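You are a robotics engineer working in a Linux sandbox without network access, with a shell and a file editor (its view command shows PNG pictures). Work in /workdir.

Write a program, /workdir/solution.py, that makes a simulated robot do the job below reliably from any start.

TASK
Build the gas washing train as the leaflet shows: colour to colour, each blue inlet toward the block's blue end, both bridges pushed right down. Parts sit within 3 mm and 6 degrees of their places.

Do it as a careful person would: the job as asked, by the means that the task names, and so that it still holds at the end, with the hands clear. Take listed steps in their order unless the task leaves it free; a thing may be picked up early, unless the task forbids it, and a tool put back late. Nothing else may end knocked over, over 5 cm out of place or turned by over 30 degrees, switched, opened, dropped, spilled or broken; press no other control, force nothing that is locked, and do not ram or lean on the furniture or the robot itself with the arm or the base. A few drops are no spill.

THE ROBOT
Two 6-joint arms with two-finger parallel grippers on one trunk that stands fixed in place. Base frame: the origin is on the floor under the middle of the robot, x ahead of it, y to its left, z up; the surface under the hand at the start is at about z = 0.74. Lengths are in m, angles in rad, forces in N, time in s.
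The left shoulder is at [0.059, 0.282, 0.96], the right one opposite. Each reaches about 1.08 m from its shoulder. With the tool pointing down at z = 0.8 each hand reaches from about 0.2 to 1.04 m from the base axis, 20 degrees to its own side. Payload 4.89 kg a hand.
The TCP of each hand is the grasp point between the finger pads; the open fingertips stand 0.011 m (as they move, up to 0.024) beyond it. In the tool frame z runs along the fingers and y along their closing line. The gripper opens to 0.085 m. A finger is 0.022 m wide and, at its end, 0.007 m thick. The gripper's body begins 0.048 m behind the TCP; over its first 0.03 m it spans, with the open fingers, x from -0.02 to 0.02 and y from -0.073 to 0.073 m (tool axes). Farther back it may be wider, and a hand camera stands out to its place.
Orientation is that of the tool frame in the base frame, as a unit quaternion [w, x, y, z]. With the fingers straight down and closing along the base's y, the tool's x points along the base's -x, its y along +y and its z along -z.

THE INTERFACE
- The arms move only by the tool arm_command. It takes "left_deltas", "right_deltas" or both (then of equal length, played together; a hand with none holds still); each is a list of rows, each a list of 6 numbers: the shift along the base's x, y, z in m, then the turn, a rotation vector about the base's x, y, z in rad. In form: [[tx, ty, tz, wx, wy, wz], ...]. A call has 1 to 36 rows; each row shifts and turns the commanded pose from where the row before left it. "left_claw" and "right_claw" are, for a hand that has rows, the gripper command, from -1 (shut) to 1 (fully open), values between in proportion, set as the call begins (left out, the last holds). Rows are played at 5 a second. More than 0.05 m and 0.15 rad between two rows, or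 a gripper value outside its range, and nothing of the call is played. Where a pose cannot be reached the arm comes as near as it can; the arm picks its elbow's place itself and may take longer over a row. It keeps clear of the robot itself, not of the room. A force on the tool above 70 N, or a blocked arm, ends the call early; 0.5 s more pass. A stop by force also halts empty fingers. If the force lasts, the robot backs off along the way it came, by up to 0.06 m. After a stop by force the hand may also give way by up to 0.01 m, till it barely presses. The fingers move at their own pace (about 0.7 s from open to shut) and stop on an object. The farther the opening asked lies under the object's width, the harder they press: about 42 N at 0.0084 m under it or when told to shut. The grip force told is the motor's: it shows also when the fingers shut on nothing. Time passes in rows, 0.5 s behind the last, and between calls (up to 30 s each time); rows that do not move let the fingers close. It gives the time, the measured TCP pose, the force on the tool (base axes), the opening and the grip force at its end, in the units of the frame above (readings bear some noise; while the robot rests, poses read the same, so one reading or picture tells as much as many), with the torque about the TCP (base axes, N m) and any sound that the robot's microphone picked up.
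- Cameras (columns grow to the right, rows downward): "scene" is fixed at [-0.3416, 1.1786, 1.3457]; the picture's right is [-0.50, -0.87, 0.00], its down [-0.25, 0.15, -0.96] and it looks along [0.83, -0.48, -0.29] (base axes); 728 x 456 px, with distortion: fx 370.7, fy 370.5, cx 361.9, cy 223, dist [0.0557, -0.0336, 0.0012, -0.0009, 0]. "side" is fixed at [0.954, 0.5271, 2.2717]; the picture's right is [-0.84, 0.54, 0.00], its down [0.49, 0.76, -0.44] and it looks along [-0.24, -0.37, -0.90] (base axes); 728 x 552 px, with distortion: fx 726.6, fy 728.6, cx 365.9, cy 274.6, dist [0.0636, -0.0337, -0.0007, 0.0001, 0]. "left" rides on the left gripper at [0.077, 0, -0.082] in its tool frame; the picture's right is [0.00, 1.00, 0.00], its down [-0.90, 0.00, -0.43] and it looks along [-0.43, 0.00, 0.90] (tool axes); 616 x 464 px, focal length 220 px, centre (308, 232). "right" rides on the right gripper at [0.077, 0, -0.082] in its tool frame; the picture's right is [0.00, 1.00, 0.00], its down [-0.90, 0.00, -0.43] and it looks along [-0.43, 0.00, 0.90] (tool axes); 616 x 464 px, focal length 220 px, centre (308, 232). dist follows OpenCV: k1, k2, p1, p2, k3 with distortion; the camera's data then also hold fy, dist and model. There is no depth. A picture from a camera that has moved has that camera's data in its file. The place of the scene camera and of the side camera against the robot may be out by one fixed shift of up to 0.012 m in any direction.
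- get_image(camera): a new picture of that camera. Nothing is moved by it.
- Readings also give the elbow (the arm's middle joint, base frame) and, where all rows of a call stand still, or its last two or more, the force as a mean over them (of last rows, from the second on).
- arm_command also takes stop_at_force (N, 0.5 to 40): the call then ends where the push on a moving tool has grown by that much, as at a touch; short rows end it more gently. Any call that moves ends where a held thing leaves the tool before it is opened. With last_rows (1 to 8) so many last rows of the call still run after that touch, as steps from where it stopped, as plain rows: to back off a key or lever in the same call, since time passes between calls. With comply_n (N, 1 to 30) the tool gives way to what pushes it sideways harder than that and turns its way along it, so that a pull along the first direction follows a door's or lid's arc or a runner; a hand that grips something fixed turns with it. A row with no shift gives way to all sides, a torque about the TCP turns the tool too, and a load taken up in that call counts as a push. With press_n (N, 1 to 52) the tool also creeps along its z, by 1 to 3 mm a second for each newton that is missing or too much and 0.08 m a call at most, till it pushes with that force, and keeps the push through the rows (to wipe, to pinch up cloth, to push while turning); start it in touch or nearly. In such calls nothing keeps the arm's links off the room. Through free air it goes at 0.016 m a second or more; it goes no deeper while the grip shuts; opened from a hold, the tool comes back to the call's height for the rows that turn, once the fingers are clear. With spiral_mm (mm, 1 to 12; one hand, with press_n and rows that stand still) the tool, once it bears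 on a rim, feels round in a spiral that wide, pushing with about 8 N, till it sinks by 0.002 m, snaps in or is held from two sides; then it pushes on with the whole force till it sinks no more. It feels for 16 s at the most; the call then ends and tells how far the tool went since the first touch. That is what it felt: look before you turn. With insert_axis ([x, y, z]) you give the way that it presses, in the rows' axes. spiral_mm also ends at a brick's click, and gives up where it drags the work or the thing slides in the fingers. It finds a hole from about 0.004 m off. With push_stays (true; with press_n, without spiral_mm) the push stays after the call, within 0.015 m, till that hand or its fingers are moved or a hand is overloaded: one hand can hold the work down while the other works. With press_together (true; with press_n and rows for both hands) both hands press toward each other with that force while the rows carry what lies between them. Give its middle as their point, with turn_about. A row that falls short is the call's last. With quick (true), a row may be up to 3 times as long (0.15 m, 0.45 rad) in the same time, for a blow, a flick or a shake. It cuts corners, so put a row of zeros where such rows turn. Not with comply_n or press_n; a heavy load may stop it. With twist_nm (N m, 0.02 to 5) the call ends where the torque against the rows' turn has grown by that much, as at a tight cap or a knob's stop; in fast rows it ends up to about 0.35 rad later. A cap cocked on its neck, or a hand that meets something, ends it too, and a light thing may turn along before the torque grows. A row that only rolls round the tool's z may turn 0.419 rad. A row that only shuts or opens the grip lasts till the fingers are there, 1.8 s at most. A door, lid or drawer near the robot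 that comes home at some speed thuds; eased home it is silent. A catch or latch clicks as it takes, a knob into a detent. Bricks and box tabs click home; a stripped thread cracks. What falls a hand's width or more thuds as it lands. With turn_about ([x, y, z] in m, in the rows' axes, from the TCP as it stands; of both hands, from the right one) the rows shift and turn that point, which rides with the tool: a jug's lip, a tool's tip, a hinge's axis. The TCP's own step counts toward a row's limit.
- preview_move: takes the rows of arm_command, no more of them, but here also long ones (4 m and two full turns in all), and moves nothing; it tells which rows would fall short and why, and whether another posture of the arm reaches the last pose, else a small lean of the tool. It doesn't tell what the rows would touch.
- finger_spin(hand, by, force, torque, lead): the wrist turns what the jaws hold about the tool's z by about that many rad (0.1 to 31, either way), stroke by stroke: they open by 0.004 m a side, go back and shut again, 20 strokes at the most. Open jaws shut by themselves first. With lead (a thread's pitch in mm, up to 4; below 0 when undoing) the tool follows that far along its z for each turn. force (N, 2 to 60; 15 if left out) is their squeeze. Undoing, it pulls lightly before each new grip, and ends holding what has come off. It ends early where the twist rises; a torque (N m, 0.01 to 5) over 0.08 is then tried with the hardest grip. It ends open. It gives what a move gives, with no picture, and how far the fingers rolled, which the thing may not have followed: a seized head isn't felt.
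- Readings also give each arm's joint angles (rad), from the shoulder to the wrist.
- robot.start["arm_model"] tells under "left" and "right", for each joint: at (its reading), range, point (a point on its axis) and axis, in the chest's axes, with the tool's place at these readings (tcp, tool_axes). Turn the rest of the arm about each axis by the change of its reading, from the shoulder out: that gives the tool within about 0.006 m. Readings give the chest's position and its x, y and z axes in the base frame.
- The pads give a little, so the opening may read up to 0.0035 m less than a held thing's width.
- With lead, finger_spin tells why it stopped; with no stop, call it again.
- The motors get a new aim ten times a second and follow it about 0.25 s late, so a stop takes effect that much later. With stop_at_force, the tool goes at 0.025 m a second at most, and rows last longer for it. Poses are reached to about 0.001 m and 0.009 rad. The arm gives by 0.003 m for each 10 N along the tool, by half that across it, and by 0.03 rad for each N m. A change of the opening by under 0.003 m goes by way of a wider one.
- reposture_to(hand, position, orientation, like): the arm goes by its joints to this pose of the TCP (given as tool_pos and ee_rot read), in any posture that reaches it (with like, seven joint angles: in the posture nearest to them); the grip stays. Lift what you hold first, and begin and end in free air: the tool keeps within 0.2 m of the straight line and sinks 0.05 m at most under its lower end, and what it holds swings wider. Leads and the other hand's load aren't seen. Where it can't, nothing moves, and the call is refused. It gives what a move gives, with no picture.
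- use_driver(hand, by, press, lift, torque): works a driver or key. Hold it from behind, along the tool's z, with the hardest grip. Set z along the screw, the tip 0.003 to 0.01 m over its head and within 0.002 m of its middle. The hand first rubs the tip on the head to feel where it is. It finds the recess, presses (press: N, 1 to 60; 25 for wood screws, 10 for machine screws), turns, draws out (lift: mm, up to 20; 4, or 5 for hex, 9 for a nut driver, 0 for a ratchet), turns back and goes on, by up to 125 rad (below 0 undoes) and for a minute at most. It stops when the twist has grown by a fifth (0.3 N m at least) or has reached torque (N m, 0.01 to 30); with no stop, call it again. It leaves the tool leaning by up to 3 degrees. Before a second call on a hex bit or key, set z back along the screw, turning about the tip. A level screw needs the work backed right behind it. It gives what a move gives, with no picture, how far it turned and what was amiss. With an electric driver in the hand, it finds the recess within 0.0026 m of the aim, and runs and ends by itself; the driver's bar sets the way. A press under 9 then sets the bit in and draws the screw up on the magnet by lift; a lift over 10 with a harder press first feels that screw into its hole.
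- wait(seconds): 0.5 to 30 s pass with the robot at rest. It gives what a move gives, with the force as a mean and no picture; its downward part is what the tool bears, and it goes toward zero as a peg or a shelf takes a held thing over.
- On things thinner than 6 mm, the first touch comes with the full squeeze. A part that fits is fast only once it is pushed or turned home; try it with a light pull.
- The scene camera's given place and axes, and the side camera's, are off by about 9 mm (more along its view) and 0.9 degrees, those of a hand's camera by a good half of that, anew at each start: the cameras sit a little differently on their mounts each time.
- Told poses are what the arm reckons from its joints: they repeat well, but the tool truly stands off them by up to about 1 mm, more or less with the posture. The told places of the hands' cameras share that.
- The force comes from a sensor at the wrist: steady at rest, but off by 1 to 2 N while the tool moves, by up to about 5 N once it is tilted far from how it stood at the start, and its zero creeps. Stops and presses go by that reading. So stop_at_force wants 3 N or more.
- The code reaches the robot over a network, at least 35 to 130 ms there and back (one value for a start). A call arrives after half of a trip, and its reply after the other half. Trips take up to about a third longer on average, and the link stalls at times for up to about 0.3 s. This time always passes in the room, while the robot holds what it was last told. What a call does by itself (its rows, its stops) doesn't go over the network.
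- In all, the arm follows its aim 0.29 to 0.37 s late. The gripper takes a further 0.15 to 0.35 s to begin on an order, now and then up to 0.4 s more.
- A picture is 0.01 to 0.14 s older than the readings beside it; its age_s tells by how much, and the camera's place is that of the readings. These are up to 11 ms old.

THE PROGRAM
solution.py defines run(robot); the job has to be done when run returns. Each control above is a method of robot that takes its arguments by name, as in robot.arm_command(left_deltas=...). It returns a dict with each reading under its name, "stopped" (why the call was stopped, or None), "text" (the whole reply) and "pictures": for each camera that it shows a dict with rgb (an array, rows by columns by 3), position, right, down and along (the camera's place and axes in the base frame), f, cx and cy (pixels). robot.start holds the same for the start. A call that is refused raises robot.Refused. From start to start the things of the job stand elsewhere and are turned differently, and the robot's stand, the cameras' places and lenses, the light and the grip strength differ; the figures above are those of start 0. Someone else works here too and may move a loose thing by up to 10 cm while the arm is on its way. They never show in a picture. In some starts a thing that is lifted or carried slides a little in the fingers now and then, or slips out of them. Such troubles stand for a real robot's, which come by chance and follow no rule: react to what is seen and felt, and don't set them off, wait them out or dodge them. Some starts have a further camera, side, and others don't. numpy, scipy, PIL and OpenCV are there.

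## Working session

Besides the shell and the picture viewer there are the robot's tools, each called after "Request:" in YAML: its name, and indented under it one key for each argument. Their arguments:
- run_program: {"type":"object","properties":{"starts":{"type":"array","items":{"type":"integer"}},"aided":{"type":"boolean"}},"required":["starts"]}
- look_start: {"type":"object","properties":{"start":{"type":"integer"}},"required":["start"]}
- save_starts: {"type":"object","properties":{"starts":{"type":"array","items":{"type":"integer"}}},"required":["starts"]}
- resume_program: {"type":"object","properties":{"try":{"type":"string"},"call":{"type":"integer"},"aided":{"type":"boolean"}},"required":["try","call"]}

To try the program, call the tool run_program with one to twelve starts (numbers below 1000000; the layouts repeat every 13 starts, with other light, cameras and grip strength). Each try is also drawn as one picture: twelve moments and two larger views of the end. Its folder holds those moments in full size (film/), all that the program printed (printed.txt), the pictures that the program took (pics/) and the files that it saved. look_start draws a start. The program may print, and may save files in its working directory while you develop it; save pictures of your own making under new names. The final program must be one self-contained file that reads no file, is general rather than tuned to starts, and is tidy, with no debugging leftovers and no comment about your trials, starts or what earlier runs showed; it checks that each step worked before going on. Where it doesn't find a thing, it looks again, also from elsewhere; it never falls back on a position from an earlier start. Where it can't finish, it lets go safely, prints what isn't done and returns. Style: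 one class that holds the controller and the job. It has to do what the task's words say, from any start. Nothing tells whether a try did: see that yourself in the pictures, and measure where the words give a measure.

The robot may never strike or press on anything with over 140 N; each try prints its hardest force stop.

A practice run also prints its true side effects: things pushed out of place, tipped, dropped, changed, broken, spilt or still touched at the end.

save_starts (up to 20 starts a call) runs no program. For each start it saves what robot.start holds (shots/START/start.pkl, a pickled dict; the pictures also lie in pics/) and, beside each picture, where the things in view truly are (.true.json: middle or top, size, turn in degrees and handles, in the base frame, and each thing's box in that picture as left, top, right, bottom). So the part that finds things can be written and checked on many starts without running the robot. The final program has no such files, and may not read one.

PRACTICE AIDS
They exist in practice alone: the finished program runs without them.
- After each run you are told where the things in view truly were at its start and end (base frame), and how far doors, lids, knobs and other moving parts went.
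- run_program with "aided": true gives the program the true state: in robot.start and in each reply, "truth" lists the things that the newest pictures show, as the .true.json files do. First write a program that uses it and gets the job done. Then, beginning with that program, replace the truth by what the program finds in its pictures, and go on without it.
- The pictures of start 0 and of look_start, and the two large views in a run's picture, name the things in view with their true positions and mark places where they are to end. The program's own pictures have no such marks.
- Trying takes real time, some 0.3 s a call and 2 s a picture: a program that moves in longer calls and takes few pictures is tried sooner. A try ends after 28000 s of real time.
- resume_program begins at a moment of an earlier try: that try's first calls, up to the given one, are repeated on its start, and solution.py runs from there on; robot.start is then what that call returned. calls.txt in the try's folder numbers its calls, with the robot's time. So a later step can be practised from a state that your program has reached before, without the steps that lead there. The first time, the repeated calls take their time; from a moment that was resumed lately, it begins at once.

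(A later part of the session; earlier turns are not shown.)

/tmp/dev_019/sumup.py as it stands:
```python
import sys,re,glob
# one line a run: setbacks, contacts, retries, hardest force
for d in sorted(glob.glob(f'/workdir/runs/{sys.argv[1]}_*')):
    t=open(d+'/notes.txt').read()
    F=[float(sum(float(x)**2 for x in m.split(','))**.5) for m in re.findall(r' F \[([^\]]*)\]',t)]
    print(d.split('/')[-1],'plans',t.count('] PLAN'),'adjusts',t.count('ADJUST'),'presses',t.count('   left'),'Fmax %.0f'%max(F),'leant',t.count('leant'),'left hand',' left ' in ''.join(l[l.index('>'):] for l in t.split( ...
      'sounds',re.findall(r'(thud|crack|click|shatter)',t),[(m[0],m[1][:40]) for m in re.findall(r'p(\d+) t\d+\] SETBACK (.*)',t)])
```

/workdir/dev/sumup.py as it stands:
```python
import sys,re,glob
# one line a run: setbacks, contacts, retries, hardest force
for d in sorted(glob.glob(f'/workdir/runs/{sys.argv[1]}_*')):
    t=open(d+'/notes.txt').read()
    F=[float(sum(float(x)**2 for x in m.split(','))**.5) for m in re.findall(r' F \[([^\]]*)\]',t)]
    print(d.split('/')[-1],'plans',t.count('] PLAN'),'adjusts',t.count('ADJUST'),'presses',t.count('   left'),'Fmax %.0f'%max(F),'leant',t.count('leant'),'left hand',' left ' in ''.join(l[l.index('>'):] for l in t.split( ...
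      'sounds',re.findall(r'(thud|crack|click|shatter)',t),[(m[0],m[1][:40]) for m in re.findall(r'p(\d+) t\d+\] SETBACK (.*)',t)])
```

Request:
run_program:
  starts: [208,209,210,211,212,213,214,215,216,217,218,219]
  aided: true

```text
start 208: the simulator could not run this start; take another

start 209: the simulator could not run this start; take another

start 210: the program ran to its end; ended at 632 s after 234 calls; force stops 0; side effects: none; picture: runs/022_start210/film.png
truly, at the start (base frame, m): bottle block middle [0.651, -0.186, 0.757], turned -39.0 degrees; red banded gas bottle middle [0.627, -0.306, 0.792], turned 87.0 degrees; red bottle head middle [0.782, 0.149, 0.757], turned -131.0 degrees; yellow banded gas bottle middle [0.492, -0.027, 0.792], turned 62.0 degrees; yellow bottle head middle [0.557, 0.059, 0.823], turned -49.0 degrees; green banded gas bottle middle [0.462, -0.151, 0.792], turned -165.0 degrees; green bottle head middle [0.475, -0.103, 0.754], turned 96.0 degrees; glass bridge middle [0.621, 0.011, 0.781], turned 41.0 degrees; glass bridge middle [0.685, 0.09, 0.775], turned -154.0 degrees; head rack middle [0.622, 0.07, 0.79], turned -49.0 degrees; right hotplate plug middle [0.663, 0.494, 0.786], turned -45.0 degrees; gas train leaflet middle [0.928, -0.063, 0.873], turned -82.0 degrees
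truly, at the end (base frame, m): bottle block middle [0.651, -0.186, 0.757], turned -39.0 degrees; red banded gas bottle middle [0.595, -0.14, 0.801], turned 93.0 degrees; red bottle head middle [0.594, -0.14, 0.857], turned -38.0 degrees; yellow banded gas bottle middle [0.654, -0.187, 0.801], turned 38.0 degrees; yellow bottle head middle [0.654, -0.186, 0.837], turned -39.0 degrees; green banded gas bottle middle [0.712, -0.235, 0.801], turned 172.0 degrees; green bottle head middle [0.712, -0.235, 0.837], turned -38.0 degrees; glass bridge middle [0.625, -0.163, 0.915], turned -37.0 degrees; glass bridge middle [0.684, -0.211, 0.915], turned 138.0 degrees
The gas washing train is built.
real time 1565 s, cpu 96 s

start 211: the program did not end by itself; ended at 55 s after 26 calls; force stops 0; side effects: none; picture: runs/022_start211/film.png
truly, at the start (base frame, m): bottle block middle [0.582, -0.17, 0.757], turned 155.0 degrees; red banded gas bottle middle [0.796, -0.284, 0.792], turned -167.0 degrees; red bottle head middle [0.653, 0.126, 0.843], turned -45.0 degrees; yellow banded gas bottle middle [0.668, 0.218, 0.792], turned 31.0 degrees; yellow bottle head middle [0.466, 0.019, 0.755], turned -105.0 degrees; green banded gas bottle middle [0.441, -0.033, 0.792], turned -75.0 degrees; green bottle head middle [0.707, 0.205, 0.754], turned 3.0 degrees; glass bridge middle [0.629, 0.01, 0.775], turned 46.0 degrees; glass bridge middle [0.697, 0.059, 0.781], turned 45.0 degrees; head rack middle [0.638, 0.062, 0.79], turned -45.0 degrees; gas train leaflet middle [0.938, -0.054, 0.873], turned -83.0 degrees; right hotplate plug middle [0.663, 0.494, 0.786], turned -45.0 degrees
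truly, at the end (base frame, m): bottle block middle [0.582, -0.17, 0.757], turned 155.0 degrees; red banded gas bottle middle [0.796, -0.284, 0.792], turned -167.0 degrees; red bottle head middle [0.653, 0.126, 0.843], turned -45.0 degrees; yellow banded gas bottle middle [0.668, 0.218, 0.792], turned 31.0 degrees; yellow bottle head middle [0.466, 0.019, 0.755], turned -105.0 degrees; green banded gas bottle middle [0.441, -0.033, 0.792], turned -75.0 degrees; green bottle head middle [0.707, 0.205, 0.754], turned 3.0 degrees; glass bridge middle [0.629, 0.01, 0.775], turned 46.0 degrees; glass bridge middle [0.697, 0.059, 0.781], turned 45.0 degrees; head rack middle [0.638, 0.062, 0.79], turned -45.0 degrees; gas train leaflet middle [0.938, -0.054, 0.873], turned -83.0 degrees

start 212: the program ran to its end; ended at 685 s after 249 calls; force stops 0; side effects: none; picture: runs/022_start212/film.png
truly, at the start (base frame, m): bottle block middle [0.641, -0.14, 0.757], turned -46.0 degrees; red banded gas bottle middle [0.622, -0.315, 0.792], turned -5.0 degrees; red bottle head middle [0.672, 0.216, 0.756], turned 18.0 degrees; yellow banded gas bottle middle [0.471, -0.129, 0.792], turned -36.0 degrees; yellow bottle head middle [0.574, 0.047, 0.823], turned -45.0 degrees; green banded gas bottle middle [0.483, 0.039, 0.792], turned -43.0 degrees; green bottle head middle [0.613, 0.087, 0.823], turned -45.0 degrees; glass bridge middle [0.641, 0.003, 0.781], turned 45.0 degrees; glass bridge middle [0.66, 0.177, 0.763], turned -45.0 degrees; right hotplate plug middle [0.663, 0.494, 0.786], turned -45.0 degrees; head rack middle [0.638, 0.062, 0.79], turned -45.0 degrees; gas train leaflet middle [0.957, -0.076, 0.873], turned -82.0 degrees
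truly, at the end (base frame, m): bottle block middle [0.641, -0.14, 0.757], turned -46.0 degrees; red banded gas bottle middle [0.59, -0.086, 0.801], turned 9.0 degrees; red bottle head middle [0.59, -0.086, 0.857], turned -48.0 degrees; yellow banded gas bottle middle [0.643, -0.141, 0.801], turned -22.0 degrees; yellow bottle head middle [0.642, -0.141, 0.837], turned -46.0 degrees; green banded gas bottle middle [0.696, -0.196, 0.801], turned -74.0 degrees; green bottle head middle [0.696, -0.195, 0.837], turned -47.0 degrees; glass bridge middle [0.616, -0.114, 0.915], turned 135.0 degrees; glass bridge middle [0.67, -0.168, 0.915], turned -45.0 degrees
The gas washing train is built.
real time 1589 s, cpu 108 s

start 213: the program ran to its end; ended at 875 s after 313 calls; force stops 0; side effects: none; picture: runs/022_start213/film.png
truly, at the start (base frame, m): bottle block middle [0.338, -0.527, 0.757], turned 93.0 degrees; red banded gas bottle middle [0.27, -0.727, 0.792], turned 178.0 degrees; red bottle head middle [0.518, -0.596, 0.756], turned -120.0 degrees; yellow banded gas bottle middle [0.415, -0.316, 0.792], turned 170.0 degrees; yellow bottle head middle [0.72, -0.35, 0.754], turned -55.0 degrees; green banded gas bottle middle [0.31, -0.36, 0.792], turned -90.0 degrees; green bottle head middle [0.467, -0.329, 0.754], turned 128.0 degrees; glass bridge middle [0.505, -0.451, 0.781], turned 0.0 degrees; glass bridge middle [0.592, -0.424, 0.775], turned 14.0 degrees; gas train leaflet middle [0.675, -0.702, 0.873], turned -128.0 degrees; head rack middle [0.545, -0.408, 0.79], turned -90.0 degrees
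truly, at the end (base frame, m): bottle block middle [0.338, -0.527, 0.757], turned 93.0 degrees; red banded gas bottle middle [0.342, -0.602, 0.801], turned -149.0 degrees; red bottle head middle [0.343, -0.602, 0.857], turned 92.0 degrees; yellow banded gas bottle middle [0.339, -0.526, 0.801], turned 98.0 degrees; yellow bottle head middle [0.339, -0.527, 0.837], turned 93.0 degrees; green banded gas bottle middle [0.334, -0.45, 0.801], turned -91.0 degrees; green bottle head middle [0.334, -0.451, 0.837], turned 92.0 degrees; glass bridge middle [0.336, -0.489, 0.915], turned -87.0 degrees; glass bridge middle [0.341, -0.564, 0.915], turned -86.0 degrees; head rack middle [0.545, -0.408, 0.79], turned -90.0 degrees
Looking again: the block has moved.
The gas washing train is built.
real time 1851 s, cpu 125 s

start 214: the program ran to its end; ended at 862 s after 326 calls; force stops 0; side effects: none; picture: runs/022_start214/film.png
truly, at the start (base frame, m): bottle block middle [0.39, -0.567, 0.757], turned -93.0 degrees; red banded gas bottle middle [0.358, -0.783, 0.792], turned -103.0 degrees; red bottle head middle [0.782, -0.428, 0.756], turned -102.0 degrees; yellow banded gas bottle middle [0.302, -0.584, 0.792], turned 160.0 degrees; yellow bottle head middle [0.332, -0.458, 0.754], turned 177.0 degrees; green banded gas bottle middle [0.337, -0.33, 0.792], turned -158.0 degrees; green bottle head middle [0.67, -0.312, 0.754], turned -80.0 degrees; glass bridge middle [0.505, -0.451, 0.781], turned 0.0 degrees; glass bridge middle [0.543, -0.42, 0.775], turned -175.0 degrees; gas train leaflet middle [0.717, -0.723, 0.873], turned -128.0 degrees; head rack middle [0.545, -0.408, 0.79], turned -90.0 degrees; right hotplate plug middle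 [0.868, -0.12, 0.786], turned -90.0 degrees
truly, at the end (base frame, m): bottle block middle [0.39, -0.567, 0.757], turned -93.0 degrees; red banded gas bottle middle [0.395, -0.494, 0.801], turned -41.0 degrees; red bottle head middle [0.395, -0.494, 0.857], turned -93.0 degrees; yellow banded gas bottle middle [0.39, -0.569, 0.801], turned -138.0 degrees; yellow bottle head middle [0.39, -0.568, 0.837], turned -93.0 degrees; green banded gas bottle middle [0.387, -0.646, 0.801], turned -178.0 degrees; green bottle head middle [0.387, -0.644, 0.837], turned -91.0 degrees; glass bridge middle [0.392, -0.531, 0.915], turned 85.0 degrees; glass bridge middle [0.388, -0.607, 0.915], turned 86.0 degrees; head rack middle [0.545, -0.408, 0.79], turned -90.0 degrees
Looking again: the yellow bottle has left the fingers.
Looking again: the fingers missed the green head.
The gas washing train is built.
real time 1825 s, cpu 133 s

start 215: the program ran to its end; ended at 648 s after 225 calls; force stops 0; side effects: none; picture: runs/022_start215/film.png
truly, at the start (base frame, m): bottle block middle [0.419, -0.572, 0.757], turned 85.0 degrees; red banded gas bottle middle [0.474, -0.766, 0.792], turned 55.0 degrees; red bottle head middle [0.651, -0.423, 0.843], turned -90.0 degrees; yellow banded gas bottle middle [0.418, -0.395, 0.792], turned 84.0 degrees; yellow bottle head middle [0.757, -0.503, 0.755], turned -167.0 degrees; green banded gas bottle middle [0.328, -0.39, 0.792], turned 101.0 degrees; green bottle head middle [0.595, -0.423, 0.823], turned -90.0 degrees; glass bridge middle [0.523, -0.481, 0.775], turned -29.0 degrees; glass bridge middle [0.66, -0.494, 0.775], turned 26.0 degrees; head rack middle [0.595, -0.458, 0.79], turned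 -90.0 degrees; gas train leaflet middle [0.758, -0.763, 0.873], turned -125.0 degrees
truly, at the end (base frame, m): bottle block middle [0.419, -0.572, 0.757], turned 85.0 degrees; red banded gas bottle middle [0.412, -0.645, 0.801], turned 65.0 degrees; red bottle head middle [0.412, -0.645, 0.857], turned 84.0 degrees; yellow banded gas bottle middle [0.42, -0.57, 0.801], turned 78.0 degrees; yellow bottle head middle [0.419, -0.57, 0.837], turned 84.0 degrees; green banded gas bottle middle [0.426, -0.495, 0.801], turned 96.0 degrees; green bottle head middle [0.426, -0.496, 0.837], turned 85.0 degrees; glass bridge middle [0.416, -0.607, 0.915], turned 85.0 degrees; glass bridge middle [0.423, -0.533, 0.915], turned 86.0 degrees
The gas washing train is built.
real time 1516 s, cpu 96 s

start 216: the program ran to its end; ended at 644 s after 223 calls; force stops 0; side effects: none; picture: runs/022_start216/film.png
truly, at the start (base frame, m): bottle block middle [0.665, -0.213, 0.757], turned -54.0 degrees; red banded gas bottle middle [0.879, -0.356, 0.792], turned 30.0 degrees; red bottle head middle [0.49, -0.147, 0.756], turned 49.0 degrees; yellow banded gas bottle middle [0.564, -0.247, 0.792], turned 142.0 degrees; yellow bottle head middle [0.524, -0.053, 0.754], turned -44.0 degrees; green banded gas bottle middle [0.495, -0.211, 0.792], turned -5.0 degrees; green bottle head middle [0.838, 0.115, 0.754], turned 129.0 degrees; glass bridge middle [0.695, -0.065, 0.781], turned 40.0 degrees; glass bridge middle [0.732, 0.005, 0.775], turned 74.0 degrees; head rack middle [0.698, -0.006, 0.79], turned -50.0 degrees; right hotplate plug middle [0.734, 0.423, 0.786], turned -45.0 degrees
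truly, at the end (base frame, m): bottle block middle [0.665, -0.213, 0.757], turned -54.0 degrees; red banded gas bottle middle [0.621, -0.153, 0.801], turned 19.0 degrees; red bottle head middle [0.621, -0.153, 0.857], turned -54.0 degrees; yellow banded gas bottle middle [0.667, -0.215, 0.801], turned 149.0 degrees; yellow bottle head middle [0.666, -0.214, 0.837], turned -54.0 degrees; green banded gas bottle middle [0.712, -0.275, 0.801], turned -44.0 degrees; green bottle head middle [0.711, -0.275, 0.837], turned -54.0 degrees; glass bridge middle [0.644, -0.184, 0.915], turned 127.0 degrees; glass bridge middle [0.689, -0.246, 0.915], turned 128.0 degrees
The gas washing train is built.
real time 1531 s, cpu 104 s

start 217: the program ran to its end; ended at 766 s after 211 calls; force stops 0; side effects: none; picture: runs/022_start217/film.png
truly, at the start (base frame, m): bottle block middle [0.646, -0.121, 0.757], turned -90.0 degrees; red banded gas bottle middle [0.669, -0.422, 0.792], turned 145.0 degrees; red bottle head middle [0.87, 0.089, 0.757], turned 90.0 degrees; yellow banded gas bottle middle [0.555, 0.016, 0.792], turned -138.0 degrees; yellow bottle head middle [0.736, 0.04, 0.823], turned -88.0 degrees; green banded gas bottle middle [0.533, -0.22, 0.792], turned -177.0 degrees; green bottle head middle [0.792, 0.042, 0.823], turned -88.0 degrees; glass bridge middle [0.756, -0.038, 0.781], turned 2.0 degrees; glass bridge middle [0.889, -0.015, 0.77], turned -132.0 degrees; gas train leaflet middle [0.951, -0.315, 0.873], turned -121.0 degrees; head rack middle [0.794, 0.007, 0.79], turned -88.0 degrees
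truly, at the end (base frame, m): bottle block middle [0.646, -0.121, 0.757], turned -90.0 degrees; red banded gas bottle middle [0.648, -0.047, 0.801], turned -156.0 degrees; red bottle head middle [0.551, -0.086, 0.756], turned -172.0 degrees; yellow banded gas bottle middle [0.646, -0.124, 0.801], turned -138.0 degrees; yellow bottle head middle [0.736, 0.04, 0.823], turned -88.0 degrees; green banded gas bottle middle [0.646, -0.2, 0.801], turned 175.0 degrees; green bottle head middle [0.792, 0.042, 0.823], turned -88.0 degrees; glass bridge middle [0.756, -0.038, 0.781], turned 2.0 degrees; glass bridge middle [0.808, -0.156, 0.763], turned -120.0 degrees
Looking again: the red head cannot be gripped.
Looking again: there is no room to put the red head down.
Looking again: there is no room to put the red head down.
Looking again: there is no room to put the red head down.
Looking again: there is no room to put the red head down.
Not done: red head, yellow head, green head, bridge, bridge not in place.
real time 1736 s, cpu 239 s

start 218: the program ran to its end; ended at 953 s after 327 calls; force stops 0; side effects: none; picture: runs/022_start218/film.png
truly, at the start (base frame, m): bottle block middle [0.406, -0.533, 0.757], turned -89.0 degrees; red banded gas bottle middle [0.319, -0.374, 0.792], turned 69.0 degrees; red bottle head middle [0.761, -0.281, 0.756], turned -86.0 degrees; yellow banded gas bottle middle [0.406, -0.287, 0.792], turned 148.0 degrees; yellow bottle head middle [0.339, -0.28, 0.756], turned -134.0 degrees; green banded gas bottle middle [0.317, -0.603, 0.792], turned 123.0 degrees; green bottle head middle [0.545, -0.323, 0.823], turned -90.0 degrees; glass bridge middle [0.505, -0.401, 0.781], turned 0.0 degrees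; glass bridge middle [0.585, -0.401, 0.781], turned 0.0 degrees; right hotplate plug middle [0.868, -0.07, 0.786], turned -90.0 degrees; gas train leaflet middle [0.699, -0.667, 0.873], turned -130.0 degrees; head rack middle [0.545, -0.358, 0.79], turned -90.0 degrees
truly, at the end (base frame, m): bottle block middle [0.406, -0.533, 0.757], turned -89.0 degrees; red banded gas bottle middle [0.406, -0.459, 0.801], turned 70.0 degrees; red bottle head middle [0.405, -0.459, 0.857], turned -90.0 degrees; yellow banded gas bottle middle [0.407, -0.534, 0.801], turned 78.0 degrees; yellow bottle head middle [0.407, -0.534, 0.837], turned -89.0 degrees; green banded gas bottle middle [0.406, -0.61, 0.801], turned 114.0 degrees; green bottle head middle [0.407, -0.61, 0.837], turned -90.0 degrees; glass bridge middle [0.408, -0.572, 0.915], turned 90.0 degrees; glass bridge middle [0.406, -0.497, 0.915], turned -88.0 degrees; head rack middle [0.545, -0.358, 0.79], turned -90.0 degrees
Looking again: the green bottle has left the fingers.
Looking again: the block has moved.
Looking again: the yellow head is not where it was.
The gas washing train is built.
real time 1952 s, cpu 187 s

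start 219: the simulator could not run this start; take another
```

```bash
cd /workdir; ls runs/022_start211 runs/022_start211/* | head -40; tail -5 runs/022_start211/notes.txt; cat runs/022_start211/printed.txt; tail -4 runs/022_start211/calls.txt | cut -c1-250; python3 dev/sumup.py 022
```

```text
runs/022_start211/calls.txt
runs/022_start211/film.png
runs/022_start211/notes.txt
runs/022_start211/printed.txt
runs/022_start211/solution.py

runs/022_start211:
calls.txt
film
film.png
notes.txt
pics
printed.txt
solution.py

runs/022_start211/film:
00_0s.png
01_7s.png
02_14s.png
03_14s.png
04_21s.png
05_27s.png
06_33s.png
07_38s.png
08_43s.png
09_43s.png
10_51s.png
11_55s.png

runs/022_start211/pics:
000_left.json
000_left.png
000_right.json
000_right.png
000_scene.json
000_scene.png
000_side.json
000_side.png
001_right.json
001_right.png
[18 p10 t38] standing <rack [639.1  60.6 739.9] yaw -44.9 tilt 0.0 sup 0.90/1365>
[18 p10 t38] sides [-707.1  707.1  291.5 -707.1 -707.1  193.3  707.1 -707.1 -989.3]
[26 p14 t55] standing <rack [639.1  60.5 740.1] yaw -44.9 tilt 0.0 sup 0.90/2384>
[26 p14 t55] standing <leaflet [939.8 -55.5 740.2] yaw -83.0 tilt 0.0 sup 0.87/482>
[26 p14 t55] bundled [-10.9  -2.8   2.9   6.9  -1.1  -5.3] [0.98, 0.9]
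23 50.9 s arm_command
24 51.0 s get_image
25 54.8 s arm_command
26 54.9 s get_imageTraceback (most recent call last):
  File "/workdir/dev/sumup.py", line 6, in <module>
    print(d.split('/')[-1],'plans',t.count('] PLAN'),'adjusts',t.count('ADJUST'),'presses',t.count('   left'),'Fmax %.0f'%max(F),'leant',t.count('leant'),'left hand',' left ' in ''.join(l[l.index('>'):] for l in t.split('\n') if 'PLAN' in l),
                                                                                                                          ~~~^^^
ValueError: max() iterable argument is empty
```

```bash
cd /workdir; cut -c1-220 runs/022_start217/notes.txt | grep -v -E "   block|   host|   error|gauge|  move" | sed -n 1,120p
```

```text
[1 p2 t0] standing <block [ 646.2 -122.3  736.6] yaw -90.1 tilt 0.4 sup 1.00/276>
[18 p10 t38] calibrated <block [ 646.5 -123.2  740. ] yaw -90.3 tilt 0.0 sup 0.98/2208> [-0.3 -1.  -5.6 -5.3 -3.7  3.6] 8
[18 p10 t38] bundled [-0.3 -1.  -5.6 -5.3 -3.8  3.6] [0.98]
[18 p10 t38] standing <rack [793.8   7.7 739.9] yaw -87.6 tilt 0.0 sup 0.83/1533>
[18 p10 t38] sides [    0.   1000.   -105.2 -1000.      0.    489.     -0.  -1000.   -585.7]
[26 p14 t57] standing <rack [793.8   7.7 739.8] yaw -87.6 tilt 0.0 sup 0.83/2498>
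[26 p14 t57] standing <leaflet [ 951.6 -315.6  740.2] yaw -120.8 tilt 0.0 sup 0.97/477>
[26 p14 t57] bundled [-0.3 -1.3 -5.6 -6.1 -3.7  4. ] [0.97, 0.83]
[26 p14 t57] found <red bottle [ 668.8 -421.6  739.7] yaw 0.0 tilt 0.0 sup 0.83/530>
[26 p14 t57] found <yellow bottle [555.2  15.3 739.9] yaw 0.0 tilt 0.0 sup 0.89/381>
[26 p14 t57] found <green bottle [ 534.1 -219.6  739.3] yaw 7.4 tilt 0.9 sup 0.97/420>
[26 p14 t57] found <red head [873.6  89.9 756.8] yaw 89.4 tilt 90.8 sup 0.85/187>
[26 p14 t57] found <yellow head [736.4  39.5 840.6] yaw -87.4 tilt 0.2 sup 0.87/809>
[26 p14 t57] found <green head [792.3  41.8 840.7] yaw -87.5 tilt 0.3 sup 0.89/720>
[26 p14 t57] found <bridge [755.6 -37.8 758.7] yaw 2.3 tilt 0.4 sup 0.98/414>
[26 p14 t57] found <bridge [885.3 -19.9 748.7] yaw 48.4 tilt 16.7 sup 0.95/349>
[26 p14 t57] bundled [-0.3 -1.4 -5.6 -6.4 -3.9  3.9] [0.97, 0.97, 0.84, 0.89, 0.93, 0.88, 0.86, 0.89, 0.97, 0.95]
[28 p15 t94] measure <red bottle [ 668.5 -421.9  739.5] yaw 0.0 tilt 0.0 sup 1.00/42>
[28 p15 t94] PLAN <red bottle [ 668.5 -421.9  739.5] yaw 0.0 tilt 0.0 sup 0.00/0> right 2.618 0.605 lean 0.2094 0.2094
[30 p16 t99] hover <red bottle [ 668.5 -422.   739.5] yaw 0.0 tilt 0.0 sup 0.98/44> [ 0.  -0.1  0.   0.2  0.1 -0. ]
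[34 p17 t110] DELIVER 2.618 [646.9 -47.3 749. ] lean 0.2094
[39 p19 t128]    left -0.8178 -0.8178 -1.039
[43 p20 t138] measure <red bottle [647.  -47.1 749. ] yaw 59.7 tilt 0.0 sup 0.72/43>
[45 p21 t141] measure <yellow bottle [554.8  15.6 739.8] yaw 0.0 tilt 0.0 sup 0.95/43>
[45 p21 t141] PLAN <yellow bottle [554.8  15.6 739.8] yaw 0.0 tilt 0.0 sup 0.00/0> right 1.571 0.5249 lean 0 3.942e-08
[47 p22 t146] hover <yellow bottle [554.7  15.5 739.8] yaw -0.0 tilt 0.0 sup 0.93/28> [-0.1 -0.1 -0.   0.1 -0.   0. ]
[51 p23 t156] DELIVER 1.571 [ 646.4 -123.4  749. ] lean 3.942e-08
[58 p26 t174]    left -0.9034 -0.9034 -1.068
[62 p27 t183] measure <yellow bottle [ 645.7 -124.   749. ] yaw -0.3 tilt 0.0 sup 0.63/43>
[66 p29 t197] measure <yellow bottle [ 646.  -124.   748.8] yaw -0.3 tilt 0.0 sup 0.72/129>
[68 p30 t201] measure <green bottle [ 533.2 -220.6  739.3] yaw 7.4 tilt 0.0 sup 0.98/44>
[68 p30 t201] PLAN <green bottle [ 533.2 -220.6  739.3] yaw 7.4 tilt 0.0 sup 0.00/0> right 1.571 0.5294 lean 0 2.581e-08
[70 p31 t206] hover <green bottle [ 533.2 -220.7  739.3] yaw 7.4 tilt 0.0 sup 1.00/26> [-0.  -0.1  0.   0.2 -0.1 -0. ]
[74 p32 t217] DELIVER 1.571 [ 645.9 -199.2  749. ] lean 3.332e-08
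[79 p34 t232]    left 0.9002 0.9002 0.615
[83 p35 t241] measure <green bottle [ 645.8 -199.5  749. ] yaw -0.3 tilt 0.0 sup 0.95/43>
[87 p37 t249] measure <red head [873.2  89.5 754.2] yaw 90.5 tilt 88.7 sup 0.97/216>
[87 p37 t249] PLAN <bridge [885.3 -20.  748.7] yaw 48.4 tilt 16.5 sup 0.00/0> right None 3.053 lean 0.4968 0.7854
[91 p39 t290] measure <bridge [885.  -20.2 748.6] yaw 48.4 tilt 16.8 sup 0.99/101>
[93 p40 t299] hover <bridge [885.1 -20.2 748.6] yaw 48.4 tilt 16.8 sup 0.85/55> [ 0.1 -0.  -0.   0.   0.  -0. ]
[97 p41 t309] DELIVER None [ 808.6 -154.9  743. ] lean 0.7857
[103 p42 t328] SETBACK the red head cannot be gripped
[112 p46 t379] standing <block [ 646.4 -123.4  740. ] yaw -90.3 tilt 0.0 sup 0.99/801>
[112 p46 t379] standing <rack [793.7   7.5 740. ] yaw -87.5 tilt 0.0 sup 0.96/668>
[120 p50 t397] standing <rack [793.7   7.5 739.9] yaw -87.6 tilt 0.0 sup 0.97/1389>
[120 p50 t397] standing <leaflet [ 951.3 -315.6  740.2] yaw -120.9 tilt 0.0 sup 0.96/414>
[120 p50 t397] bundled [-0.8 -1.4 -6.1 -6.2 -2.9  6.2] [0.98, 0.97]
[120 p50 t397] found <red head [874.8  89.7 756.1] yaw 89.1 tilt 90.9 sup 0.93/168>
[120 p50 t397] found <yellow head [736.6  39.2 840.8] yaw -87.5 tilt 0.2 sup 0.86/527>
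[120 p50 t397] found <green head [792.6  41.6 840.7] yaw -87.4 tilt 0.2 sup 0.87/510>
[120 p50 t397] found <bridge [ 808.6 -155.9  740.7] yaw -120.2 tilt 0.6 sup 0.98/245>
[120 p50 t397] found <bridge [755.7 -38.  758.9] yaw 2.3 tilt 0.2 sup 0.98/254>
[120 p50 t397] bundled [-0.7 -1.4 -6.2 -6.4 -3.1  5.9] [0.98, 0.97, 0.92, 0.88, 0.85, 0.92, 0.86, 0.87, 0.98, 0.98]
[124 p52 t427] measure <red head [873.3  89.9 755.4] yaw 90.0 tilt 89.7 sup 0.94/234>
[124 p52 t427] PLAN <red head [873.3  89.9 755.4] yaw 90.0 tilt 89.7 sup 0.00/0> left None 7.161 lean 0.02547 0.02485
[141 p60 t477] calibrated <block [ 645.5 -123.2  740. ] yaw -90.5 tilt 0.0 sup 0.96/1647> [-4.  -2.1 10.  -0.5 -5.6  8.6] 8
[141 p60 t477] bundled [-3.7 -2.2  9.6 -0.9 -6.5  8.8] [0.97, 0.98, 0.91, 0.84, 0.84, 0.88, 0.81, 0.87, 1.0, 0.95]
[145 p62 t488] measure <red head [873.   89.5 756.1] yaw 89.6 tilt 89.9 sup 0.89/251>
[147 p63 t494] hover <red head [872.9  90.3 756.2] yaw 89.6 tilt 89.9 sup 0.87/211> [-0.1  0.8  0.  -0.  -0.  -0.2]
[151 p64 t505] SETBACK there is no room to put the red head down
[161 p68 t543] standing <block [ 645.5 -123.4  740.1] yaw -90.5 tilt 0.0 sup 0.98/684>
[161 p68 t543] standing <rack [793.3   7.4 740. ] yaw -87.7 tilt 0.0 sup 0.97/463>
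[169 p72 t571] standing <rack [793.2   7.2 740. ] yaw -87.8 tilt 0.0 sup 0.97/1003>
[169 p72 t571] standing <leaflet [626.7 223.6 740. ] yaw 172.8 tilt 0.0 sup 0.06/63>
[169 p72 t571] bundled [-4.3 -2.3  9.6 -1.6 -4.5  7.8] [0.98, 0.97]
[169 p72 t571] found <yellow head [735.5  39.5 840.6] yaw -87.8 tilt 0.1 sup 0.88/516>
[169 p72 t571] found <green head [791.5  41.7 840.5] yaw -87.7 tilt 0.3 sup 0.89/532>
[169 p72 t571] found <bridge [ 807.7 -155.6  740.2] yaw -119.9 tilt 0.6 sup 1.00/201>
[169 p72 t571] found <bridge [754.8 -37.7 758.3] yaw 2.3 tilt 0.1 sup 0.98/189>
[169 p72 t571] bundled [-4.2 -2.3  9.4 -1.9 -4.4  7.8] [0.98, 0.96, 0.87, 0.88, 0.79, 0.88, 0.88, 1.0, 0.98]
[169 p72 t571] SETBACK there is no room to put the red head down
[179 p76 t620] standing <block [ 645.6 -123.1  740.1] yaw -90.5 tilt 0.0 sup 0.98/684>
[179 p76 t620] standing <rack [793.2   7.7 740. ] yaw -87.8 tilt 0.0 sup 0.98/457>
[187 p80 t648] standing <rack [792.9   7.6 740.1] yaw -87.7 tilt 0.0 sup 0.96/1000>
[187 p80 t648] standing <leaflet [629.9 223.1 740. ] yaw 172.2 tilt 0.0 sup 0.16/64>
[187 p80 t648] bundled [-4.5 -2.7  9.8 -1.8 -4.5  6.4] [0.98, 0.96]
[187 p80 t648] found <yellow head [735.4  39.5 840.6] yaw -87.5 tilt 0.4 sup 0.89/514>
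[187 p80 t648] found <green head [791.4  42.1 840.5] yaw -87.5 tilt 0.1 sup 0.89/531>
[187 p80 t648] found <bridge [ 807.5 -155.1  740.3] yaw -120.1 tilt 0.4 sup 1.00/200>
[187 p80 t648] found <bridge [754.7 -37.4 758.3] yaw 2.3 tilt 0.2 sup 0.99/189>
[187 p80 t648] bundled [-4.6 -2.7  9.7 -1.8 -4.2  6. ] [0.98, 0.96, 0.88, 0.87, 0.78, 0.89, 0.89, 1.0, 0.99]
[187 p80 t648] SETBACK there is no room to put the red head down
[197 p84 t690] standing <block [ 645.7 -122.9  740.1] yaw -90.4 tilt 0.0 sup 0.97/694>
[197 p84 t690] standing <rack [793.    7.8 739.9] yaw -87.6 tilt 0.0 sup 0.97/462>
[205 p88 t718] standing <rack [793.    7.7 740. ] yaw -87.6 tilt 0.0 sup 0.96/1000>
[205 p88 t718] standing <leaflet [630.4 222.2 740. ] yaw 172.2 tilt 0.0 sup 0.07/67>
[205 p88 t718] bundled [-4.3 -2.1 10.  -0.7 -5.   7.6] [0.98, 0.97]
[205 p88 t718] found <yellow head [735.6  39.5 840.5] yaw -87.6 tilt 0.1 sup 0.89/518>
[205 p88 t718] found <green head [791.5  41.8 840.5] yaw -87.7 tilt 0.1 sup 0.89/533>
[205 p88 t718] found <bridge [ 807.6 -155.5  740.3] yaw -120.1 tilt 0.4 sup 1.00/202>
[205 p88 t718] found <bridge [754.9 -37.7 758.3] yaw 2.3 tilt 0.3 sup 0.99/189>
[205 p88 t718] bundled [-4.2 -2.3 10.  -1.1 -5.1  7.3] [0.97, 0.96, 0.87, 0.89, 0.79, 0.89, 0.89, 1.0, 0.99]
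[205 p88 t718] SETBACK there is no room to put the red head down
```

```bash
cd /workdir; ls shots | tr '\n' ' '; echo; cat dev/t4.py; cat dev/mock.py; cat dev/truth.py; free -m; nproc
```

```text
0 1 10 100 1001 11 12 13 14 15 16 17 18 19 2 20 20002 21 22 23 24 25 26 27 3 300003 4 5 6 7 8 9 999999 
import sys; sys.path.insert(0,'dev')
from mock import *
from truth import truth
import os
for s in map(int,sys.argv[1:]):
    j=replay(f'007_start{s}'); T=truth(s); V=j.all[2:]; j.note=lambda *a:None
    f=f'v/poses{s}.pkl'
    if not os.path.exists(f):
        j.find_loose(j.loose,V,(j.block.pose[:3,3]+j.rack.pose[:3,3])/2,.55); pickle.dump([p.pose for p in j.loose],open(f,'wb'))
        print('L',s,['-' if p.pose is None else '%.0f,%.0f'%against(p,p.pose,T) for p in j.loose])
    for p,q in zip(j.loose,pickle.load(open(f,'rb'))): p.pose=q
    j.sides=table_sides(V,np.array([j.block.pose[:3,3],j.rack.pose[:3,3]]),.74); assert len(j.sides)==3,j.sides
    j.table_points=[p.pose[:3,3] for p in j.known()]; j.room_points.append(j.shoulder('left')+(.3,0,0))
    out=[]
    for p in j.loose:
        if p.kind not in os.environ.get("K","bottle head bridge"): p.pose=j.seat(p); continue
        for k in range(4):
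            if p.pose is None or j.seat(p) is None: break
            t=time.time()
            try: pl=j.plan(p); fin=pl.turn is not None
            except RuntimeError as e: out.append('!!'+str(e)); p.pose=j.seat(p); break
            G=invert(pl.grip)
            out.append('%s%s %s c%.1f l%.0f/%.0f w%.0f+%.0f%s%s'%(pl.part.name[0]+pl.part.kind[:2],'' if fin else '~',pl.hand[0],pl.cost,np.degrees(lean_of(pl.part.pose@G)),np.degrees(lean_of(pl.goal@G)),pl.width*1000,(pl.opening-pl.width)*1000,
               ' turn' if fin and p.kind=='head' and abs(yaw_of(invert(j.seat(p))@pl.goal))>.01 else '',' %.0fs'%(time.time()-t) if time.time()-t>3 else ''))
            pl.part.pose=j.seat(p) if fin else pl.goal
            if fin: break
        else: p.pose=j.seat(p)
    print('L',s,' | '.join(out),flush=True)
import sys,pickle; sys.path.insert(0,'/workdir/dev')
from devrun import *
class Mock:
    def __init__(s,start):
        s.start=pickle.load(open(f'/workdir/shots/{start}/start.pkl','rb')); s.r=dict(s.start)
    def arm_command(s,**k):
        for h in HANDS:
            if h+'_deltas' in k:
                w,x,y,z=s.r[h+'_ee_rot']; R=Rotation.from_quat([x,y,z,w]); p=np.array(s.r[h+'_tool_pos'])
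                for row in k[h+'_deltas']:
                    assert np.linalg.norm(row[:3])<.05 and np.linalg.norm(row[3:])<.15,row
                    p=p+row[:3]; R=Rotation.from_rotvec(row[3:])*R
                x,y,z,w=R.as_quat(); s.r=dict(s.r); s.r[h+'_ee_rot']=[w,x,y,z]; s.r[h+'_tool_pos']=list(p)
                s.r['time_s']+=len(k[h+'_deltas'])*.2+.5
                if h+'_claw' in k: s.r[h+'_width']=(k[h+'_claw']+1)/2*OPEN
        s.r['stopped']=None; s.r['text']='time'; return s.r
    def get_image(s,camera): return {'pictures':s.start['pictures']}
def replay(run,upto=None):
    """controller with the logged views of a run"""
    D=pickle.load(open(f'/workdir/runs/{run}/log.pkl','rb'))
    m=Mock.__new__(Mock); m.start=D['start']; m.r=dict(D['start']); j=Dev(m); j.D=D
    for h in HANDS: j.trims[h][:]=D['trims'][h]
    j.table=D['table']; j.sides=D.get('sides',j.sides); j.all=list(j.views)
    class Lazy:
        def __init__(s): s.cache={}
        def __len__(s): return len(D['log'][:upto])
        def __getitem__(s,i):
            if isinstance(i,slice): return [s[k] for k in range(len(s))[i]]
            i=range(len(s))[i]
            if i not in s.cache:
                if len(s.cache)>24: s.cache.pop(next(iter(s.cache)))
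                e=D['log'][i]; keep=j.reading; j.reading=e['reading']; s.cache[i]=GasTrain.view_of(j,e['hand'],e['picture']); j.reading=keep
            return s.cache[i]
    for e in D['log'][2:upto]:
        j.reading=m.r=e['reading']; j.hand=e['hand']; j.calibrated.add(e['hand'])
        if len(j.gains[e['hand']])<10: j.gains[e['hand']].append(white_gains(e['picture']['rgb']))
    j.all=Lazy(); j.views=j.all[-9:]
    for p,q in zip(j.everything(),D['poses'] if upto is None or upto>=len(D['log']) else D['log'][upto]['poses']): p.pose=q
    return j
CENTRE={'bottle':52.5,'bridge':23,'red head':3.5,'yellow head':-16.5,'green head':-16.5}
def against(part,pose,T):
    """distance (mm) from the nearest true thing of that name, tilt difference"""
    c=apply(pose,[0,0,CENTRE.get(part.name,CENTRE.get(part.kind))*MM])
    C=[t for t in T if t['name'].split()[-1]==part.kind and (part.colour or 'glass') in t['name'] and 'wash' not in t['name']]
    t=min(C,key=lambda t:np.linalg.norm(c-t['centre']))
    return 1000*np.linalg.norm(c-t['centre']),np.degrees(np.arccos(np.clip(pose[2,2],-1,1)))-t['tilt']
def centre_error(part,pose,T):
    c=apply(pose,[0,0,CENTRE.get(part.name,CENTRE.get(part.kind))*MM])
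    C=[t for t in T if t['name'].split()[-1]==part.kind and (part.colour or 'glass') in t['name'] and 'wash' not in t['name']]
    if not C: return None
    t=min(C,key=lambda t:np.linalg.norm(c-t['centre']))
    return 1000*(c-t['centre']),t
def moments(run):
    """yields (index, entry, controller set to that moment, view)"""
    j=replay(run,2)
    for i,e in enumerate(j.D['log']):
        if i<2: continue
        j.reading=j.robot.r=e['reading']; j.hand=e['hand']; j.calibrated.add(e['hand'])
        for p,q in zip(j.everything(),e['poses']): p.pose=q
        j.held=e['held'] and Record(**{**e['held'],'part':j.everything()[e['held']['part']]})
        j.robot.get_image=lambda camera,e=e:{'pictures':{camera:e['picture']}}
        j.log=[]
        yield i,e,j
def recalibrated(run):
    """trim of the first hand from a joint fit of the survey"""
    import os
    f=f'/workdir/runs/{run}/trim.npy'
    if not os.path.exists(f):
        j=replay(run,12); j.note=lambda *w:None; j.table=.74
        for p in j.known():
            if p.kind in('block','rack','bottle'): p.pose[2,3]=.74
        j.hand=j.D['log'][4]['hand']
        for k in range(2): j.bundle(j.all[3:12])
        np.save(f,j.trims[j.hand])
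    return np.load(f)
import json,glob
def truth(s):
    T={}
    for f in sorted(glob.glob(f'/workdir/shots/{s}/pics/*.true.json')):
        for t in json.load(open(f))['things']:
            T[(t['name'],tuple(t['centre']))]=t
    return list(T.values())
if __name__=='__main__':
    for s in range(13):
        print('L',s,'; '.join('%s %s y%d t%d'%(''.join(w[0] for w in t['name'].split()),[int(round(1000*c)) for c in t['centre']],t['yaw'],t['tilt']) for t in sorted(truth(s),key=lambda t:t['name'].split()[-1]) if any(k in t['name'] for k in('bottle','bridge','rack','leaf'))).replace(', ',','))
               total        used        free      shared  buff/cache   available
Mem:            3984         360        3326          13         533        3624
Swap:              0           0           0
2
```

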